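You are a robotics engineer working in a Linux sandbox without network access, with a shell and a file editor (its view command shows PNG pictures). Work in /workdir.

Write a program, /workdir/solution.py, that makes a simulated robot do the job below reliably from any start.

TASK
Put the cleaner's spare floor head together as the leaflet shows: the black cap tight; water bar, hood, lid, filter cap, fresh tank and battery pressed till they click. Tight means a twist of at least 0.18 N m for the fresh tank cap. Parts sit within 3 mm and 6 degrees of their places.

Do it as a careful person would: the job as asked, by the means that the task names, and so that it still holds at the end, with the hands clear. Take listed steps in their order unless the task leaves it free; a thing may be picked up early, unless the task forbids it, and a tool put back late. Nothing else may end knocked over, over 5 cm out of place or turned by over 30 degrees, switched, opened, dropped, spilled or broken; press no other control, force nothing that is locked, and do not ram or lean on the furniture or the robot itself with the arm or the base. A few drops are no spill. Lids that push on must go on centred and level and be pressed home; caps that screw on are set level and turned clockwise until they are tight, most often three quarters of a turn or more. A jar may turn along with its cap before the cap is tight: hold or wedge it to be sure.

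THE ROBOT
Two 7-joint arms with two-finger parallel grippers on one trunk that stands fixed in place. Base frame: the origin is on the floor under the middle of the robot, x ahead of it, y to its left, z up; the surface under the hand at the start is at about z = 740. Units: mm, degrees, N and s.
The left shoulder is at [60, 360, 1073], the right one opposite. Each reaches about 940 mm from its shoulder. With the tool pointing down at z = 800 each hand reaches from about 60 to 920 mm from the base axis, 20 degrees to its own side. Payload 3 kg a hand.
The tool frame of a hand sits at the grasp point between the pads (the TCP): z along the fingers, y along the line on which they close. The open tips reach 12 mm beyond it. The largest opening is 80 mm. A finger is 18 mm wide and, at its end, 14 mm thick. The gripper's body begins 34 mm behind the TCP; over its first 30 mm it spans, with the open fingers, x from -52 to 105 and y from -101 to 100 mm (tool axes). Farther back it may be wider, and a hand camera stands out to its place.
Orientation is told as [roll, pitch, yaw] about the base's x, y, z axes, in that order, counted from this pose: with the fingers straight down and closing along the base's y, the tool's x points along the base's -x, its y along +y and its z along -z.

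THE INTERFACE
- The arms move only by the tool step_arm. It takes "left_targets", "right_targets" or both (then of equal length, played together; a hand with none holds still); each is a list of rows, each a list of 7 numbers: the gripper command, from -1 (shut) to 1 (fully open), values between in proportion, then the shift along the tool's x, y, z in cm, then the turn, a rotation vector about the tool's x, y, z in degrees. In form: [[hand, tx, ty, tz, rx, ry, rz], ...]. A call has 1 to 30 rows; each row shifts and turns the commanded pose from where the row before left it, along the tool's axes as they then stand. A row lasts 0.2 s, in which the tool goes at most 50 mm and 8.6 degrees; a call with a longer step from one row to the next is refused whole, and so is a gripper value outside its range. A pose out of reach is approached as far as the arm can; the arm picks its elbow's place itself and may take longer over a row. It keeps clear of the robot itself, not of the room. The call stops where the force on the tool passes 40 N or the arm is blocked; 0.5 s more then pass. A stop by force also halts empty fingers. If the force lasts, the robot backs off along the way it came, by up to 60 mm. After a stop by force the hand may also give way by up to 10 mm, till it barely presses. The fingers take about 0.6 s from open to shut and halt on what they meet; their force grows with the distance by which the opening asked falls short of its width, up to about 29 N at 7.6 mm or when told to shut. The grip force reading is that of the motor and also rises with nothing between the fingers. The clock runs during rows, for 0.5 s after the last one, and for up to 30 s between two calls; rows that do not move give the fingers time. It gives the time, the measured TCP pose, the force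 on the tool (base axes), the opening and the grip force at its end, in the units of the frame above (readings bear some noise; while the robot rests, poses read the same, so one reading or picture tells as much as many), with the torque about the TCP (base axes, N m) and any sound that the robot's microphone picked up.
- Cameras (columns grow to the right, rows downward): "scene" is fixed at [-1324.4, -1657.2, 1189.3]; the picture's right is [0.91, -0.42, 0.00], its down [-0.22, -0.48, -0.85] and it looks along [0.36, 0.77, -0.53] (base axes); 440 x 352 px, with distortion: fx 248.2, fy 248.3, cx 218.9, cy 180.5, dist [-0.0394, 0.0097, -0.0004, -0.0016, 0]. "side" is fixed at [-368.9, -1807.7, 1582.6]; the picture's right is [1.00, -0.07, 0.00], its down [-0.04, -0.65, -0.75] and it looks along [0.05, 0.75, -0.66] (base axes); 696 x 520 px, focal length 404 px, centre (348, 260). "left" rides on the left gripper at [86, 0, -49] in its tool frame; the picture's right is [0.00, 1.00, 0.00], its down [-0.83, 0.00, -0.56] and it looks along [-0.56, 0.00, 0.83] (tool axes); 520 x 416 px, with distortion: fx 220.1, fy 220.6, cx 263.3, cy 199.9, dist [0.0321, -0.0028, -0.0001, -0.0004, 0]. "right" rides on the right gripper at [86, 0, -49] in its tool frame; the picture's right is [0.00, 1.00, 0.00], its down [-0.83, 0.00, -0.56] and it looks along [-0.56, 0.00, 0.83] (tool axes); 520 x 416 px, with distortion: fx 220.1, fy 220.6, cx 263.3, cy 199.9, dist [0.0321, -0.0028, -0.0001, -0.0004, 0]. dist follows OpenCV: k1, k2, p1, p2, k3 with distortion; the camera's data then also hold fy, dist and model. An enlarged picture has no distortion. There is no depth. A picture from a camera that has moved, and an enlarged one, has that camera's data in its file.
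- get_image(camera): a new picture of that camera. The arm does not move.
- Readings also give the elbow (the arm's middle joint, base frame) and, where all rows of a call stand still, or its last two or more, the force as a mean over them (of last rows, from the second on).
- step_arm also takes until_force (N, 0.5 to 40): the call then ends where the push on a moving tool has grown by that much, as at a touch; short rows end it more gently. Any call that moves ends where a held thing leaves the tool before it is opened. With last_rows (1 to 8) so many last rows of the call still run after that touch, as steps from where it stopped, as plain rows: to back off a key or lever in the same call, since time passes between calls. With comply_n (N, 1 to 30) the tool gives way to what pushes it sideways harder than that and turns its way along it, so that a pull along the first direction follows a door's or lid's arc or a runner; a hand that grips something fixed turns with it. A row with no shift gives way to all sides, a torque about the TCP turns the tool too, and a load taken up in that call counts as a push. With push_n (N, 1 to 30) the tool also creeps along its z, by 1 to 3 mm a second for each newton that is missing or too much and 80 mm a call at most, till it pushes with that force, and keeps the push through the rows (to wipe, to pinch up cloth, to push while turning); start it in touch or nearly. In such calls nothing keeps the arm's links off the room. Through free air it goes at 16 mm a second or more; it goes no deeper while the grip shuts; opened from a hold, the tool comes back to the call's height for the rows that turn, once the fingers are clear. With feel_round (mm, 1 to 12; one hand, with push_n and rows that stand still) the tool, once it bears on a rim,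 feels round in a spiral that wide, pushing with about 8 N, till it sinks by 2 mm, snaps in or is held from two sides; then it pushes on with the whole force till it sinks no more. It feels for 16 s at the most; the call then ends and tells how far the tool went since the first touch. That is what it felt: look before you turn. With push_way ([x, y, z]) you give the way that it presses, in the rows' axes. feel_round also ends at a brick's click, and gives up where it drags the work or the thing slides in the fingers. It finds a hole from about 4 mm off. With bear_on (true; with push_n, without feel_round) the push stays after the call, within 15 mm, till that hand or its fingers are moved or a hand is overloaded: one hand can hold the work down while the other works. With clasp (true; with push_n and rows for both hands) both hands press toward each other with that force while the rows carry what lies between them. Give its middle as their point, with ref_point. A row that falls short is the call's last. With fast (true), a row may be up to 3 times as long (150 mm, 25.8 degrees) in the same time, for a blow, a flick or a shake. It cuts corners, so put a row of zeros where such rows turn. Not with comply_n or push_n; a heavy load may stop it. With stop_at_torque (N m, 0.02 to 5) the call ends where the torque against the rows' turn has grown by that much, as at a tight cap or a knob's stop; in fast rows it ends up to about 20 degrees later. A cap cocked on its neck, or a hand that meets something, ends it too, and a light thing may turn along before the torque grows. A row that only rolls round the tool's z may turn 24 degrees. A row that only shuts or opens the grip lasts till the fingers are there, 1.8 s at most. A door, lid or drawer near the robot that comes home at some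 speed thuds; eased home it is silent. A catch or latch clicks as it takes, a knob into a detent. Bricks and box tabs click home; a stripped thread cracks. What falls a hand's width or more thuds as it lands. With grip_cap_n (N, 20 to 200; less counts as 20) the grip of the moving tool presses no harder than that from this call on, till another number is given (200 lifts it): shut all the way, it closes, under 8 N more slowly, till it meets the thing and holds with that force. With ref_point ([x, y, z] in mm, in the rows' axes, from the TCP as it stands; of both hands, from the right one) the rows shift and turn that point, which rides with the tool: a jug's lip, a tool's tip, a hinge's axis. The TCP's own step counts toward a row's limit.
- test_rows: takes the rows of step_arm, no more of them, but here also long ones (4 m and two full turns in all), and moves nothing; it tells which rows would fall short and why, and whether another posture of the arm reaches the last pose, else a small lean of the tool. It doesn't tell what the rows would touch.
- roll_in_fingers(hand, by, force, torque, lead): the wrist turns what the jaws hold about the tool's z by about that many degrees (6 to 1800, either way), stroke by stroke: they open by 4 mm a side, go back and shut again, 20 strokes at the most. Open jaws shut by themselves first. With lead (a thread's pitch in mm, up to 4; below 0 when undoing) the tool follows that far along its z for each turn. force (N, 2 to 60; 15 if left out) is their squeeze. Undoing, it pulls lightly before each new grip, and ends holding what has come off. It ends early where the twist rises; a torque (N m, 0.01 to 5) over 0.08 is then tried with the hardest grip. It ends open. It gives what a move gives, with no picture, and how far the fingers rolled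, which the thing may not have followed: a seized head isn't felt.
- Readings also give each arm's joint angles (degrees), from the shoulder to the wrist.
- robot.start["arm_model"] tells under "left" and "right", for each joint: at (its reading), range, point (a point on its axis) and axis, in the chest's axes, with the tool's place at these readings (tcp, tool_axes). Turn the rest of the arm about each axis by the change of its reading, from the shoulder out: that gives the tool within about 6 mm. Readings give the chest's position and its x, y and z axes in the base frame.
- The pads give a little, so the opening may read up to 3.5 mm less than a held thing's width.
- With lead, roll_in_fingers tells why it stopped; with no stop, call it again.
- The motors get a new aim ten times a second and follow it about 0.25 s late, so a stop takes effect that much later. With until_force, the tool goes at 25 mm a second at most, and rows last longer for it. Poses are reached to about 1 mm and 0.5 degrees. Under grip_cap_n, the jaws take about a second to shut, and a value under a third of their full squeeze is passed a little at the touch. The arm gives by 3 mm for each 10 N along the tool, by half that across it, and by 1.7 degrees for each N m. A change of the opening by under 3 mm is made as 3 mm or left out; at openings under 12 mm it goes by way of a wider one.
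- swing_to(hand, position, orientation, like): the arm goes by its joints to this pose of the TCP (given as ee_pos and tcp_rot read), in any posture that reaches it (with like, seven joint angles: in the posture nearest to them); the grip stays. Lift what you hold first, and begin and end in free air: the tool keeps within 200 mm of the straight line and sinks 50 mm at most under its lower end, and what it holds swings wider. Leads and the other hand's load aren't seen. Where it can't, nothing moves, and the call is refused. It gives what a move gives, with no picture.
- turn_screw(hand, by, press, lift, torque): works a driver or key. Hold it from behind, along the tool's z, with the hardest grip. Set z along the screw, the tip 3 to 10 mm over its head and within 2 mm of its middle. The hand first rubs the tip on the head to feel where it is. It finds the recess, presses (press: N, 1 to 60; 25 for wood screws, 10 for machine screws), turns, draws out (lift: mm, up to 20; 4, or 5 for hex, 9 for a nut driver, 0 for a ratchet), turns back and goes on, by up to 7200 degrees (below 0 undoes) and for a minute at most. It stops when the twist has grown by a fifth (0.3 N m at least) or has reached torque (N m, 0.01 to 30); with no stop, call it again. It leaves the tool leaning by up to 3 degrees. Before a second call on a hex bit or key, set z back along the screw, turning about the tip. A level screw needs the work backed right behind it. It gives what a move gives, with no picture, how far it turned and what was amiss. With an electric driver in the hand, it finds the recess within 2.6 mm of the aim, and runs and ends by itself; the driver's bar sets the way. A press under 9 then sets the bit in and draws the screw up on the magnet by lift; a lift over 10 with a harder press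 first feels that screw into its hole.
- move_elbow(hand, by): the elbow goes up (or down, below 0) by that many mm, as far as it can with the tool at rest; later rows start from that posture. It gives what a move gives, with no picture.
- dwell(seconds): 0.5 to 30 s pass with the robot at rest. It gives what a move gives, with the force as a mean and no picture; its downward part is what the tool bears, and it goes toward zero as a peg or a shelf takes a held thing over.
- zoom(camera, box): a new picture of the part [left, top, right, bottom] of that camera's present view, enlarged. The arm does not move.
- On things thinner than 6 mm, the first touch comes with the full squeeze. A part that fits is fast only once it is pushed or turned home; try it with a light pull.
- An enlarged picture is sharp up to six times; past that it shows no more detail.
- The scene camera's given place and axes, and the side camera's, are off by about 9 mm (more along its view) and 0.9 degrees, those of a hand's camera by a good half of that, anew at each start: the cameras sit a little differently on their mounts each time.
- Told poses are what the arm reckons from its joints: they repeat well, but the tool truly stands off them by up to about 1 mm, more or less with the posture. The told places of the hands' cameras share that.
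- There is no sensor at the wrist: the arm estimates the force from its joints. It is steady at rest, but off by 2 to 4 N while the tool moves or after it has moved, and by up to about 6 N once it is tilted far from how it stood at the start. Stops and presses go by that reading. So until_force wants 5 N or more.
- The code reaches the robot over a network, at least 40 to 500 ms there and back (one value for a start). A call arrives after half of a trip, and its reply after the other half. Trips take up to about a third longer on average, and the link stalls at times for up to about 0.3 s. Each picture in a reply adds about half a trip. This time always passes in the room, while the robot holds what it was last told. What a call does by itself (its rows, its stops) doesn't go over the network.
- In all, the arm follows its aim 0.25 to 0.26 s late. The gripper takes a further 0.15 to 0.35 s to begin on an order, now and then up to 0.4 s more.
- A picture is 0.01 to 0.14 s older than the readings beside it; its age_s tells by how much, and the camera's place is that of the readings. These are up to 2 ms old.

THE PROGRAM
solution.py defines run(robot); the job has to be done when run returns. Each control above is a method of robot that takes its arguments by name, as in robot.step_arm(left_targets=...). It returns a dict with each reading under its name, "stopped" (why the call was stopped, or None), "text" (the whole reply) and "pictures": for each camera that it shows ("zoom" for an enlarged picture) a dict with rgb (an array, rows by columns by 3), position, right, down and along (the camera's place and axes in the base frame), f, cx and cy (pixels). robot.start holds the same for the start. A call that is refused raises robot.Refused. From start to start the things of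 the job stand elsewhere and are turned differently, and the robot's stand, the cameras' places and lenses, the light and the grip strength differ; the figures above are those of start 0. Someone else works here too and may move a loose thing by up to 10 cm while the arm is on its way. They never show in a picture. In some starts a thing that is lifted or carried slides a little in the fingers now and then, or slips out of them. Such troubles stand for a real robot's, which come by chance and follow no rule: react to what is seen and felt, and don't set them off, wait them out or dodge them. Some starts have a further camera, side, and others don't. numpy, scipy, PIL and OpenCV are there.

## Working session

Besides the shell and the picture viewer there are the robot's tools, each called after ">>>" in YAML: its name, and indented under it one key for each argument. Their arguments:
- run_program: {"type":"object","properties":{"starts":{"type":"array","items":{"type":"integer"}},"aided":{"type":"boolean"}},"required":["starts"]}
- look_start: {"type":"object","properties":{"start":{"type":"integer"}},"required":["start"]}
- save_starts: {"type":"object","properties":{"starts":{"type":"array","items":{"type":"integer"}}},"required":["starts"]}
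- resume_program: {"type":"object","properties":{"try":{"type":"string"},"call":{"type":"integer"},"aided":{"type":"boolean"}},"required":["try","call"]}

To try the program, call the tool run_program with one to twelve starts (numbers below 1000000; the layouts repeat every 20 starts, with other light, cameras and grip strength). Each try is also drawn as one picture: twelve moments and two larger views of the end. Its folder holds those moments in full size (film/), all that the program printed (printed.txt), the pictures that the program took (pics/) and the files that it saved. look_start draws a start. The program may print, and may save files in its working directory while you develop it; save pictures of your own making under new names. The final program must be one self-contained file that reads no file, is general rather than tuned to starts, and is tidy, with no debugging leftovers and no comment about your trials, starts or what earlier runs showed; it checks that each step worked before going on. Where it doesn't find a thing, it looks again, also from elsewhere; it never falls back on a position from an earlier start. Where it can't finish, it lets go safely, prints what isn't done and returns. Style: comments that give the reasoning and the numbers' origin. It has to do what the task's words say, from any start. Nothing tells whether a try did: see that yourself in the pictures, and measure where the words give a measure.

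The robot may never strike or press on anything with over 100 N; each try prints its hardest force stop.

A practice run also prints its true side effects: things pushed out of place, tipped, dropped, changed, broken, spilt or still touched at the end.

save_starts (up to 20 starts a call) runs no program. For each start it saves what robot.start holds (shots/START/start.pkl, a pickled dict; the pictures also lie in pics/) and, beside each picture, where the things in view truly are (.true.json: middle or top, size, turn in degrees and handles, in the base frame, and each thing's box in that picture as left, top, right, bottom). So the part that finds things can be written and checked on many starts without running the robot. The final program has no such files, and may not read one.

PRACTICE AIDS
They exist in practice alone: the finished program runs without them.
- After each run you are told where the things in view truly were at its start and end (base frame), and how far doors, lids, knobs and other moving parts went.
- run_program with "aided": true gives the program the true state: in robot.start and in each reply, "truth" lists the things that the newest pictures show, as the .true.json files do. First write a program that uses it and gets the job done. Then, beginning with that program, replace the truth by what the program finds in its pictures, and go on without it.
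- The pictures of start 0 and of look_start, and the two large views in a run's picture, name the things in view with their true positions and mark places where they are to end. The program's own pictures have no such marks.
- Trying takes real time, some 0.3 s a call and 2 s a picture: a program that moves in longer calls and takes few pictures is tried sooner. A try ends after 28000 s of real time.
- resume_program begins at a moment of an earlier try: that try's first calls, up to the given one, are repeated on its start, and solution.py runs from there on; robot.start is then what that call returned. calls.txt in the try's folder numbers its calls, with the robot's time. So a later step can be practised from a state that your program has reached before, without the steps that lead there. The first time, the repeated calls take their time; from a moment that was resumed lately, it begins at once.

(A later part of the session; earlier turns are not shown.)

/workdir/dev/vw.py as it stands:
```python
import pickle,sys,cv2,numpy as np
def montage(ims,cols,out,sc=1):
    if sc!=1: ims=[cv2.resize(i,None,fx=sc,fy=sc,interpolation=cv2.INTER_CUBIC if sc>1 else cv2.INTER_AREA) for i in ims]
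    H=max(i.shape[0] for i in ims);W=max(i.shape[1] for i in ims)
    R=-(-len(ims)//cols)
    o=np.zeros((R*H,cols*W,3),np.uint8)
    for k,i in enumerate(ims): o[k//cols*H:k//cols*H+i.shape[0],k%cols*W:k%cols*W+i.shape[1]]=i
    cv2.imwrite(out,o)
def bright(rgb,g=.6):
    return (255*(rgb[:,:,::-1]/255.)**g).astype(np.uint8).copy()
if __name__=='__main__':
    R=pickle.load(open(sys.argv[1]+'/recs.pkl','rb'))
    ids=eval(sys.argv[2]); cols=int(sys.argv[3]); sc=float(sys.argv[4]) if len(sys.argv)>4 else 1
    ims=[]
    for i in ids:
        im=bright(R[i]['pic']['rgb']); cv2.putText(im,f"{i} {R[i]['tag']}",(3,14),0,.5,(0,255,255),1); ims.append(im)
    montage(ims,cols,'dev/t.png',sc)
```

```bash
cd /workdir; ls; ls dev runs; cat dev/core.py
```

```text
dev
pics
runs
shots
solution.py
start0
dev:
Mleft.pkl
Mright.pkl
__pycache__
arm.py
ba.py
ba2.py
cal1.py
cal2.py
cal_chassis.pkl
cal_finger.pkl
core.py
data.py
delta18.pkl
ex.py
geo.py
m_chassis.py
m_parts.py
mont.py
p_chassis.pkl
p_left2.pkl
p_left3.pkl
p_right.pkl
p_right2.pkl
pfit.py
rec.py
sheet.py
sheet0.png
sheet1.png
sheet2.png
sheet3.png
sheet4.png
t.png
t.py
t2.png
t2.py
tab.py
tri.py
vw.py

runs:
002_start1
003_start0
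004_start0
005_start18
006_start18
007_start18
008_start100
008_start101
008_start102
008_start103
008_start104
008_start105
008_start106
008_start107
008_start108
008_start109
009_start111
009_start113
009_start115
009_start116
009_start117
009_start119
import numpy as np, cv2
from scipy.spatial.transform import Rotation as Rot

def turn(axis, deg):
    return Rot.from_euler(axis, deg, degrees=True).as_matrix()
def pose(p=(0,0,0), R=np.eye(3)):
    T=np.eye(4); T[:3,:3]=R; T[:3,3]=p; return T
def apply(T,P): return np.asarray(P,float)@T[:3,:3].T+T[:3,3]
inv=np.linalg.inv
def nudge(d): return pose(d[:3],Rot.from_rotvec(d[3:],degrees=True).as_matrix())
def unit(v): return v/np.maximum(np.linalg.norm(v,axis=-1,keepdims=True),1e-9)

def outline(hx,hy,r):
    if hx==hy and r>=hx:
        a=np.arange(32)*np.pi/16; return hx*np.c_[np.cos(a),np.sin(a)]
    r=max(r,.2); a=np.linspace(0,np.pi/2,6); q=np.c_[hx-r+r*np.cos(a),hy-r+r*np.sin(a)]
    return np.vstack([q,q[::-1]*[-1,1],-q,q[::-1]*[1,-1]])
class Solid:
    def __init__(s,rings,colour,caps=(1,1)):
        s.rings=np.array(rings,float); s.caps=caps
        s.colours=colour if isinstance(colour,list) else [colour]*(len(rings)+1)
    def at(s,p=(0,0,0),R=np.eye(3)):
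        r=s.rings@np.asarray(R,float).T+p
        return Solid(r if np.linalg.det(R)>0 else r[:,::-1],s.colours,s.caps)
def loft(hx,hy,r,profile,colour,caps=(1,1)):
    return Solid([np.c_[o,np.full(len(o),z)] for d,z in profile for o in [outline(hx-d,hy-d,r-d)]],colour,caps)
def lathe(profile,colour,caps=(1,1)):
    return Solid([np.c_[outline(r,r,r),np.full(32,z)] for r,z in profile],colour,caps)
ALONG_X=np.array([[0,0,1.],[1,0,0],[0,1,0]])
def prism(section,x0,x1,colour):
    "section: (y,z) counter-clockwise"
    return Solid([[(x,y,z) for y,z in section] for x in (x0,x1)],colour)
def box(x0,x1,y0,y1,z0,z1,colour): return prism([(y0,z0),(y1,z0),(y1,z1),(y0,z1)],x0,x1,colour)
MIRROR=np.diag([-1.,1,1])
def both(*solids): return [*solids,*[s.at(R=MIRROR) for s in solids]]

def mesh_edges(solids):
    A,B,N1,N2,C=[],[],[],[],[]
    for s in solids:
        r=s.rings; nx=np.roll(r,-1,1)
        n=unit(np.cross(nx[:-1]-r[1:],nx[1:]-r[:-1]))
        ends=[unit(np.cross(r[k],nx[k]).sum(0))*sg for k,sg in((0,-1),(-1,1))]
        ext=np.concatenate([np.broadcast_to(ends[0],n[:1].shape),n,np.broadcast_to(ends[1],n[:1].shape)])
        if not s.caps[0]: ext[0]=[0,0,1]
        if not s.caps[1]: ext[-1]=[0,0,1]
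        A+=[r,r[:-1]];B+=[nx,r[1:]];N1+=[ext[:-1],np.roll(n,1,1)];N2+=[ext[1:],n]
    return [np.concatenate([x.reshape(-1,3) for x in X]) for X in (A,B,N1,N2)]
def surface(solids,step):
    P,N,C=[],[],[]
    for s in solids:
        r=s.rings; nx=np.roll(r,-1,1)
        for k in range(len(r)-1):
            m=int(np.linalg.norm(r[k+1]-r[k],axis=1).max()/step)+1
            cnt=(np.maximum(np.linalg.norm(nx[k]-r[k],axis=1),np.linalg.norm(nx[k+1]-r[k+1],axis=1))/step).astype(int)+1
            j=np.repeat(np.arange(len(cnt)),cnt); t=((np.arange(len(j))-np.repeat(np.cumsum(cnt)-cnt,cnt)+.5)/cnt[j])[:,None]
            a=r[k,j]*(1-t)+nx[k,j]*t;b=r[k+1,j]*(1-t)+nx[k+1,j]*t;u=((np.arange(m)+.5)/m)[:,None,None]
            P.append((a*(1-u)+b*u).reshape(-1,3)); N.append(np.tile(unit(np.cross(nx[k]-r[k+1],nx[k+1]-r[k]))[j],(m,1))); C+=[s.colours[k+1]]*len(P[-1])
        for k,sg in((0,-1),(-1,1)):
            if not s.caps[k]: continue
            n=unit(np.cross(r[k],nx[k]).sum(0)); e=nx[k]-r[k]; u=unit(e[np.argmax((e*e).sum(1))]); B=np.array([u,np.cross(n,u)]); q=(r[k]-r[k,0])@B.T
            lo,hi=q.min(0),q.max(0); cnt=((hi-lo)/step).astype(int)+1; cell=(hi-lo)/cnt
            m=np.zeros(cnt[::-1],np.uint8); cv2.fillPoly(m,[np.round(((q-lo)/cell-.5)*16).astype(np.int32)],1,shift=4)
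            P.append(r[k,0]+(lo+(np.argwhere(m)[:,::-1]+.5)*cell)@B); N.append(np.tile(n*sg,(len(P[-1]),1))); C+=[s.colours[k]]*len(P[-1])
    return np.concatenate(P),np.concatenate(N),np.array(C)
class Model:
    def __init__(s,solids,step=1.2):
        s.solids=solids
        A,B,N1,N2=mesh_edges(solids); L=np.linalg.norm(B-A,axis=1); end=np.cumsum(L)
        d=np.arange(.5,end[-1],1.0); s.ei=i=np.searchsorted(end,d); s.et=t=(1-(end[i]-d)/L[i])[:,None]
        s.P=A[i]*(1-t)+B[i]*t; s.T=unit(B-A)[i]; s.N1=N1[i]; s.N2=N2[i]; s.sharp=(s.N1*s.N2).sum(1)<.9
        s.skin,s.normal,s.colour=surface(solids,step)
        s.lo,s.hi=s.skin.min(0),s.skin.max(0); s.mid=(s.lo+s.hi)/2

class View:
    def __init__(s,p,delta=np.eye(4)):
        s.rgb=p['rgb']; u,_,vt=np.linalg.svd(np.c_[p['right'],p['down'],p['along']]); s.told=pose(p['position'],u@vt)
        s.f=np.array([p['f'],p.get('fy',p['f'])]); s.pp=np.array([p['cx'],p['cy']])-PIX; s.dist=np.array(p.get('dist',[0]*5),float)
        s.T=s.told@delta; s._feat=None; s.size=np.array(s.rgb.shape[1::-1])
    @property
    def c(s): return s.T[:3,3]
    def local(s,P): return (np.asarray(P,float)-s.T[:3,3])@s.T[:3,:3]
    def project(s,P):
        q=s.local(P); z=np.maximum(q[...,2],1e-3); x=q[...,0]/z; y=q[...,1]/z
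        k1,k2,p1,p2,k3=s.dist
        if k1:
            r=np.minimum(x*x+y*y,4); g=1+r*(k1+r*(k2+r*k3)); x,y=x*g+2*p1*x*y+p2*(r+2*x*x),y*g+p1*(r+2*y*y)+2*p2*x*y
        return np.stack([x,y],-1)*s.f+s.pp
    def ray(s,uv):
        K=np.array([[s.f[0],0,s.pp[0]],[0,s.f[1],s.pp[1]],[0,0,1]])
        n=cv2.undistortPoints(np.asarray(uv,float).reshape(-1,1,2),K,s.dist).reshape(-1,2)
        return unit(np.c_[n,np.ones(len(n))]@s.T[:3,:3].T)
    def inside(s,uv,m=0): return ((uv>=m)&(uv<=s.size-1-m)).all(-1)
    @property
    def feat(s):
        if s._feat is None:
            l=np.log(cv2.GaussianBlur(s.rgb.astype(np.float32),(0,0),.7)+20)
            s._feat=l@np.array([[.33,1.2,0],[.34,-1.2,-1.2],[.33,0,1.2]],np.float32)
        return s._feat
PIX=0.
def depth_map(v,P,cell):
    uv=v.project(P); ok=v.inside(uv); ij=(uv[ok]/cell).astype(int); shape=(v.size/cell).astype(int)+1
    z=np.full(shape[0]*shape[1],1e4,np.float32); np.minimum.at(z,ij[:,1]*shape[0]+ij[:,0],np.linalg.norm(P[ok]-v.c,axis=1).astype(np.float32))
    return z.reshape(shape[::-1])
def visible_edges(v,m,T,others=(),gap=4,margin=3):
    P=apply(T,m.P); e=apply(inv(T),v.c)-m.P; D=np.linalg.norm(e,axis=1); e/=D[:,None]
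    a,b=(m.N1*e).sum(1),(m.N2*e).sum(1)
    uv=v.project(P)
    ok=np.where(m.sharp,np.maximum(a,b)>.03,a*b<0)&v.inside(uv,margin)&(abs((m.T*e).sum(1))<.95)
    i=np.flatnonzero(ok)
    if not len(i): return i
    scale=v.f[0]/np.percentile(v.local(P[i])[:,2],10); i=i[::max(1,int(gap/scale))]
    cell=1.5*scale; ij=(uv[i]/cell).astype(int)
    z=depth_map(v,apply(T,m.skin-.4*m.normal),cell); z=cv2.dilate(z,np.array([[0,1,0],[1,1,1],[0,1,0]],np.uint8))
    ok=D[i]<z[ij[:,1],ij[:,0]]+1.
    for Q in others:
        cell=2.5*v.f[0]/max(30,np.percentile(v.local(Q)[:,2],20)); ij=(uv[i]/cell).astype(int)
        ok&=D[i]<cv2.erode(depth_map(v,Q,cell),np.ones((2,2),np.uint8))[ij[:,1],ij[:,0]]+5
    return i[ok]
def measure(v,P,Tn,reach,K=4):
    """returns J (N,3: mm of residual per mm of point move), candidates offsets (N,K) in mm, strengths, mm per px"""
    uv=v.project(P); G=np.stack([v.project(P+d)-uv for d in np.eye(3)*.1],-1)*10
    t=unit(np.einsum('nij,nj->ni',G,Tn)); n=t[:,::-1]*[1,-1]
    J=np.einsum('ni,nij->nj',n,G); px=1/np.linalg.norm(J,axis=1); J*=px[:,None]
    L=int(np.ceil(reach/np.median(px)))+2; s=np.arange(-L,L+1)
    prof=0
    for k in(-1.5,0,1.5):
        q=(uv[:,None]+n[:,None]*s[:,None]+t[:,None]*k).astype(np.float32)
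        prof=prof+cv2.remap(v.feat,q,None,cv2.INTER_LINEAR,borderMode=cv2.BORDER_REPLICATE)
    g=np.linalg.norm(prof[:,2:]-prof[:,:-2],axis=2)/3
    a,b,c=g[:,:-2],g[:,1:-1],g[:,2:]
    w=np.where((b>a)&(b>=c),b*b/(b*b+.06**2),0); off=(s[2:-2]+.5*(a-c)/np.minimum(a-2*b+c,-1e-6))*px[:,None]
    o=np.argsort(-w,1)[:,:K]
    w=np.take_along_axis(w,o,1)
    return J,np.where(w>0,np.take_along_axis(off,o,1),0),w,px
def em(J,off,w,px,prior,d0,sigmas):
    """J (N,M). prior: information matrix; d0: prior mean"""
    d=np.zeros(J.shape[1])
    for sg in sigmas:
        s2=(sg*sg+(.5*px)**2)[:,None]
        e=off-(J@d)[:,None]; p=w*np.exp(-e*e/(2*s2)); tot=p.sum(1); W=tot/(tot+.15)/s2[:,0]; y=(p*off).sum(1)/np.maximum(tot,1e-12)
        H=(J*W[:,None]).T@J*.1
        d=np.linalg.solve(H+prior,J.T@(W*y)*.1+prior@d0)
    return d,p.max(1),H
def draw(v,m,T,im=None,sc=1,col=(0,0,255),others=(),g=.6):
    if im is None: im=cv2.resize((255*(v.rgb[:,:,::-1]/255.)**g).astype(np.uint8),None,fx=sc,fy=sc,interpolation=cv2.INTER_CUBIC)
    i=visible_edges(v,m,T,others,gap=4/sc)
    for u in np.round((v.project(apply(T,m.P[i]))+.5)*sc-.5).astype(int):
        if 0<=u[0]<im.shape[1] and 0<=u[1]<im.shape[0]: im[u[1],u[0]]=col; im[u[1],max(u[0]-1,0)]=col
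    return im
```

```bash
cd /workdir; cat dev/arm.py; cat dev/rec.py; cat dev/data.py
```

```text
from core import *
DOWN=np.diag([-1.,1,-1])
def spin(v): return cv2.Rodrigues(np.radians(np.asarray(v,float)))[0]
def rotvec(R): return Rot.from_matrix(R).as_rotvec(degrees=True)
def shift(T,d): return pose(T[:3,3]+d,T[:3,:3])
class Arm:
    def __init__(s,rig,name):
        s.rig,s.name=rig,name; m=rig.now['arm_model'][name]
        chest=pose(rig.now['chest position'],np.array(rig.now['chest axes']).T)
        s.q0=np.array(m['at']); s.range=np.array(m['range']); s.points=apply(chest,m['point']); s.axes=unit(np.array(m['axis'])@chest[:3,:3].T)
        u,_,vt=np.linalg.svd(np.array(m['tool_axes']).T); s.tool=chest@pose(m['tcp'],u@vt)
        s.roll_sign=np.sign(s.axes[6]@s.tool[:3,2]); s.opening=80.; s.mount=np.eye(4)
    def read(s,key): return s.rig.now[s.name+'_'+key]
    @property
    def pose(s): return pose(s.read('ee_pos'),turn('xyz',s.read('tcp_rot'))@DOWN)
    @property
    def joints(s): return np.array(s.read('joint angles'))
    def forward(s,q):
        R,t=np.eye(3),np.zeros(3); P,A=[],[]
        for p,a,d in zip(s.points,s.axes,q-s.q0):
            P.append(R@p+t); A.append(R@a); R=R@spin(a*d); t=P[-1]-R@p
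        return pose(t,R)@s.tool,np.array(P),np.array(A)
    def solve(s,T,q=None):
        if q is None:
            q=s.q0.copy(); a,b=(T[:2,3]-s.points[0,:2])@[1,1j],(s.tool[:2,3]-s.points[0,:2])@[1,1j]
            q[0]+=np.angle(a/b,deg=True)*s.axes[0,2]
            F=s.forward(q)[0]; x=F[:3,:3].T@T[:3,0]; q[6]+=np.degrees(np.arctan2(x[1],x[0]))*s.roll_sign
        q=np.array(q,float); lo,hi=s.range.T+[[5],[-5]]; W=np.array([1,1,.4,1,.7,1,1])
        for _ in range(30):
            F,P,A=s.forward(q); e=np.r_[T[:3,3]-F[:3,3],3*rotvec(T[:3,:3]@F[:3,:3].T)]
            if np.abs(e).max()<.5:
                q[6]=(q[6]-lo[6])%360+lo[6]
                return q if q[6]<hi[6] else None
            J=np.r_[np.cross(A,F[:3,3]-P).T*np.pi/180,3*A.T]*W
            d=W*(J.T@np.linalg.solve(J@J.T+.05*np.eye(6),e)); q+=d*min(1,20/np.abs(d).max())
            q[:6]=np.clip(q[:6],lo[:6],hi[:6])
    def rows(s,targets,step=45):
        T,q=s.pose,s.joints; rows=[]
        for G in targets:
            roll=0
            if np.linalg.norm(rotvec(T[:3,:3].T@G[:3,:3]))>20 or np.linalg.norm(G[:2,3]-T[:2,3])>100:
                goal=s.solve(G)
                if goal is not None: roll=(goal[6]-q[6])*s.roll_sign; q=goal
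            rest=rotvec(T[:3,:3].T@G[:3,:3]@turn('z',-roll)); d=G[:3,3]-T[:3,3]
            n=int(max(np.linalg.norm(d)/step,np.linalg.norm(rest+[0,0,roll])/7.5))+1
            while True:
                R=[T[:3,:3]@spin(rest*t)@spin([0,0,roll*t]) for t in np.linspace(0,1,n+1)]
                turns=[rotvec(a.T@b) for a,b in zip(R,R[1:])]
                if np.linalg.norm(turns,axis=1).max()<8.3: break
                n+=1
            rows+=[[*(a.T@d/n/10),*r] for a,r in zip(R,turns)]; T=G
        return rows
    def send(s,rows,**options):
        for i in range(0,len(rows),30):
            reply=s.rig.call('step_arm',**{s.name+'_targets':[[s.opening/40-1,*map(float,r)] for r in rows[i:i+30]]},**options)
            if reply['stopped']: break
        return reply
    def go(s,*targets,step=45,**options): return s.send(s.rows(targets,step),**options)
    def grip(s,opening,**options):
        s.opening=float(np.clip(opening,0,80)); return s.send([[0]*6],**options)
    def view(s,box=None):
        if box is None: p=s.rig.call('get_image',camera=s.name)['pictures'][s.name]
        else: p=s.rig.call('zoom',camera=s.name,box=[int(round(b)) for b in box])['pictures']['zoom']
        return View(p,s.mount)
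class Rig:
    def __init__(s,robot):
        s.robot=robot; s.now=dict(robot.start); s.arms=[Arm(s,n) for n in('left','right')]
    def call(s,name,**args):
        reply=getattr(s.robot,name)(**args); s.now.update(reply); return reply
"""recording wrapper round the robot, for practice only"""
import pickle,time,sys
class Rec:
    def __init__(s,robot,verbose=True):
        s._r=robot; s.start=robot.start; s.Refused=robot.Refused; s.log=[]; s.tag=''; s.state={k:v for k,v in robot.start.items() if k not in('pictures','text')}; s.verbose=verbose; s.n=0
    def __getattr__(s,name):
        f=getattr(s._r,name)
        def call(**a):
            r=f(**a); s.n+=1
            s.state.update({k:v for k,v in r.items() if k not in('pictures','text')})
            if name in('get_image','zoom'):
                h=a['camera']; st=s.state
                s.log.append(dict(hand=h,tag=s.tag,pic=r['pictures']['zoom' if name=='zoom' else h],zoom=name=='zoom',box=a.get('box'),call=s.n,truth=r.get('truth'),
                   **({k:st[h+'_'+v] for k,v in dict(pos='ee_pos',rot='tcp_rot',w='grip_width',q='joint angles').items()} if h in('left','right') else {}),
                   both={g:(st[g+'_ee_pos'],st[g+'_tcp_rot']) for g in('left','right')}))
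            elif s.verbose and name!='test_rows':
                h=a.get('hand') or ('left' if 'left_targets' in a else 'right')
                extra=[l for l in r['text'].split('\n') if not l.startswith(('time_s','left_','right_','chest','left joints','right joints')) and l.strip()]
                opt={k:v for k,v in a.items() if 'targets' not in k and k!='hand'}
                print(f"   #{s.n} {r['time_s']:.0f}s {name[:4]} {h[0]} {r[h+'_ee_pos']} {r[h+'_tcp_rot']} F{r[h+'_force']} w{r[h+'_grip_width']} g{r[h+'_finger_force']}",opt or '',('STOP '+str(r['stopped'])) if r['stopped'] else '',*extra, ('q'+str([round(x) for x in r[h+'_joint angles']])) if s.verbose==2 else '')
            return r
        return call
    def save(s): pickle.dump(s.log,open('recs.pkl','wb'))
import glob,pickle,sys; sys.path.insert(0,'/workdir/dev')
from arm import *
from vw import montage,bright
RUNS={int(p.split('start')[1]):p for p in sorted(glob.glob('/workdir/runs/00[89]_start*'))}
def recs(n): return pickle.load(open((RUNS[n] if isinstance(n,int) else glob.glob('/workdir/runs/'+n+'*')[0])+'/recs.pkl','rb'))
def truth(n):
    import json
    return json.load(open(f'/workdir/shots/{n%20}/pics/000_left.true.json'))['things']
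def vec(T): return np.round(np.r_[T[:3,3],rotvec(T[:3,:3])],2)
def tool(r): return pose(r['pos'],turn('xyz',r['rot'])@DOWN)
np.set_printoptions(suppress=True,precision=2,linewidth=200)
NOM=pose((86,0,-49),turn('xyz',[-34.23,0,90]))
def view(r,D=np.eye(4),local=False):
    v=View(r['pic']); v.told=NOM if local else tool(r)@NOM; v.T=v.told@D; v.hand=r['hand']; v.grp=r['tag']; v.rec=r; return v
```

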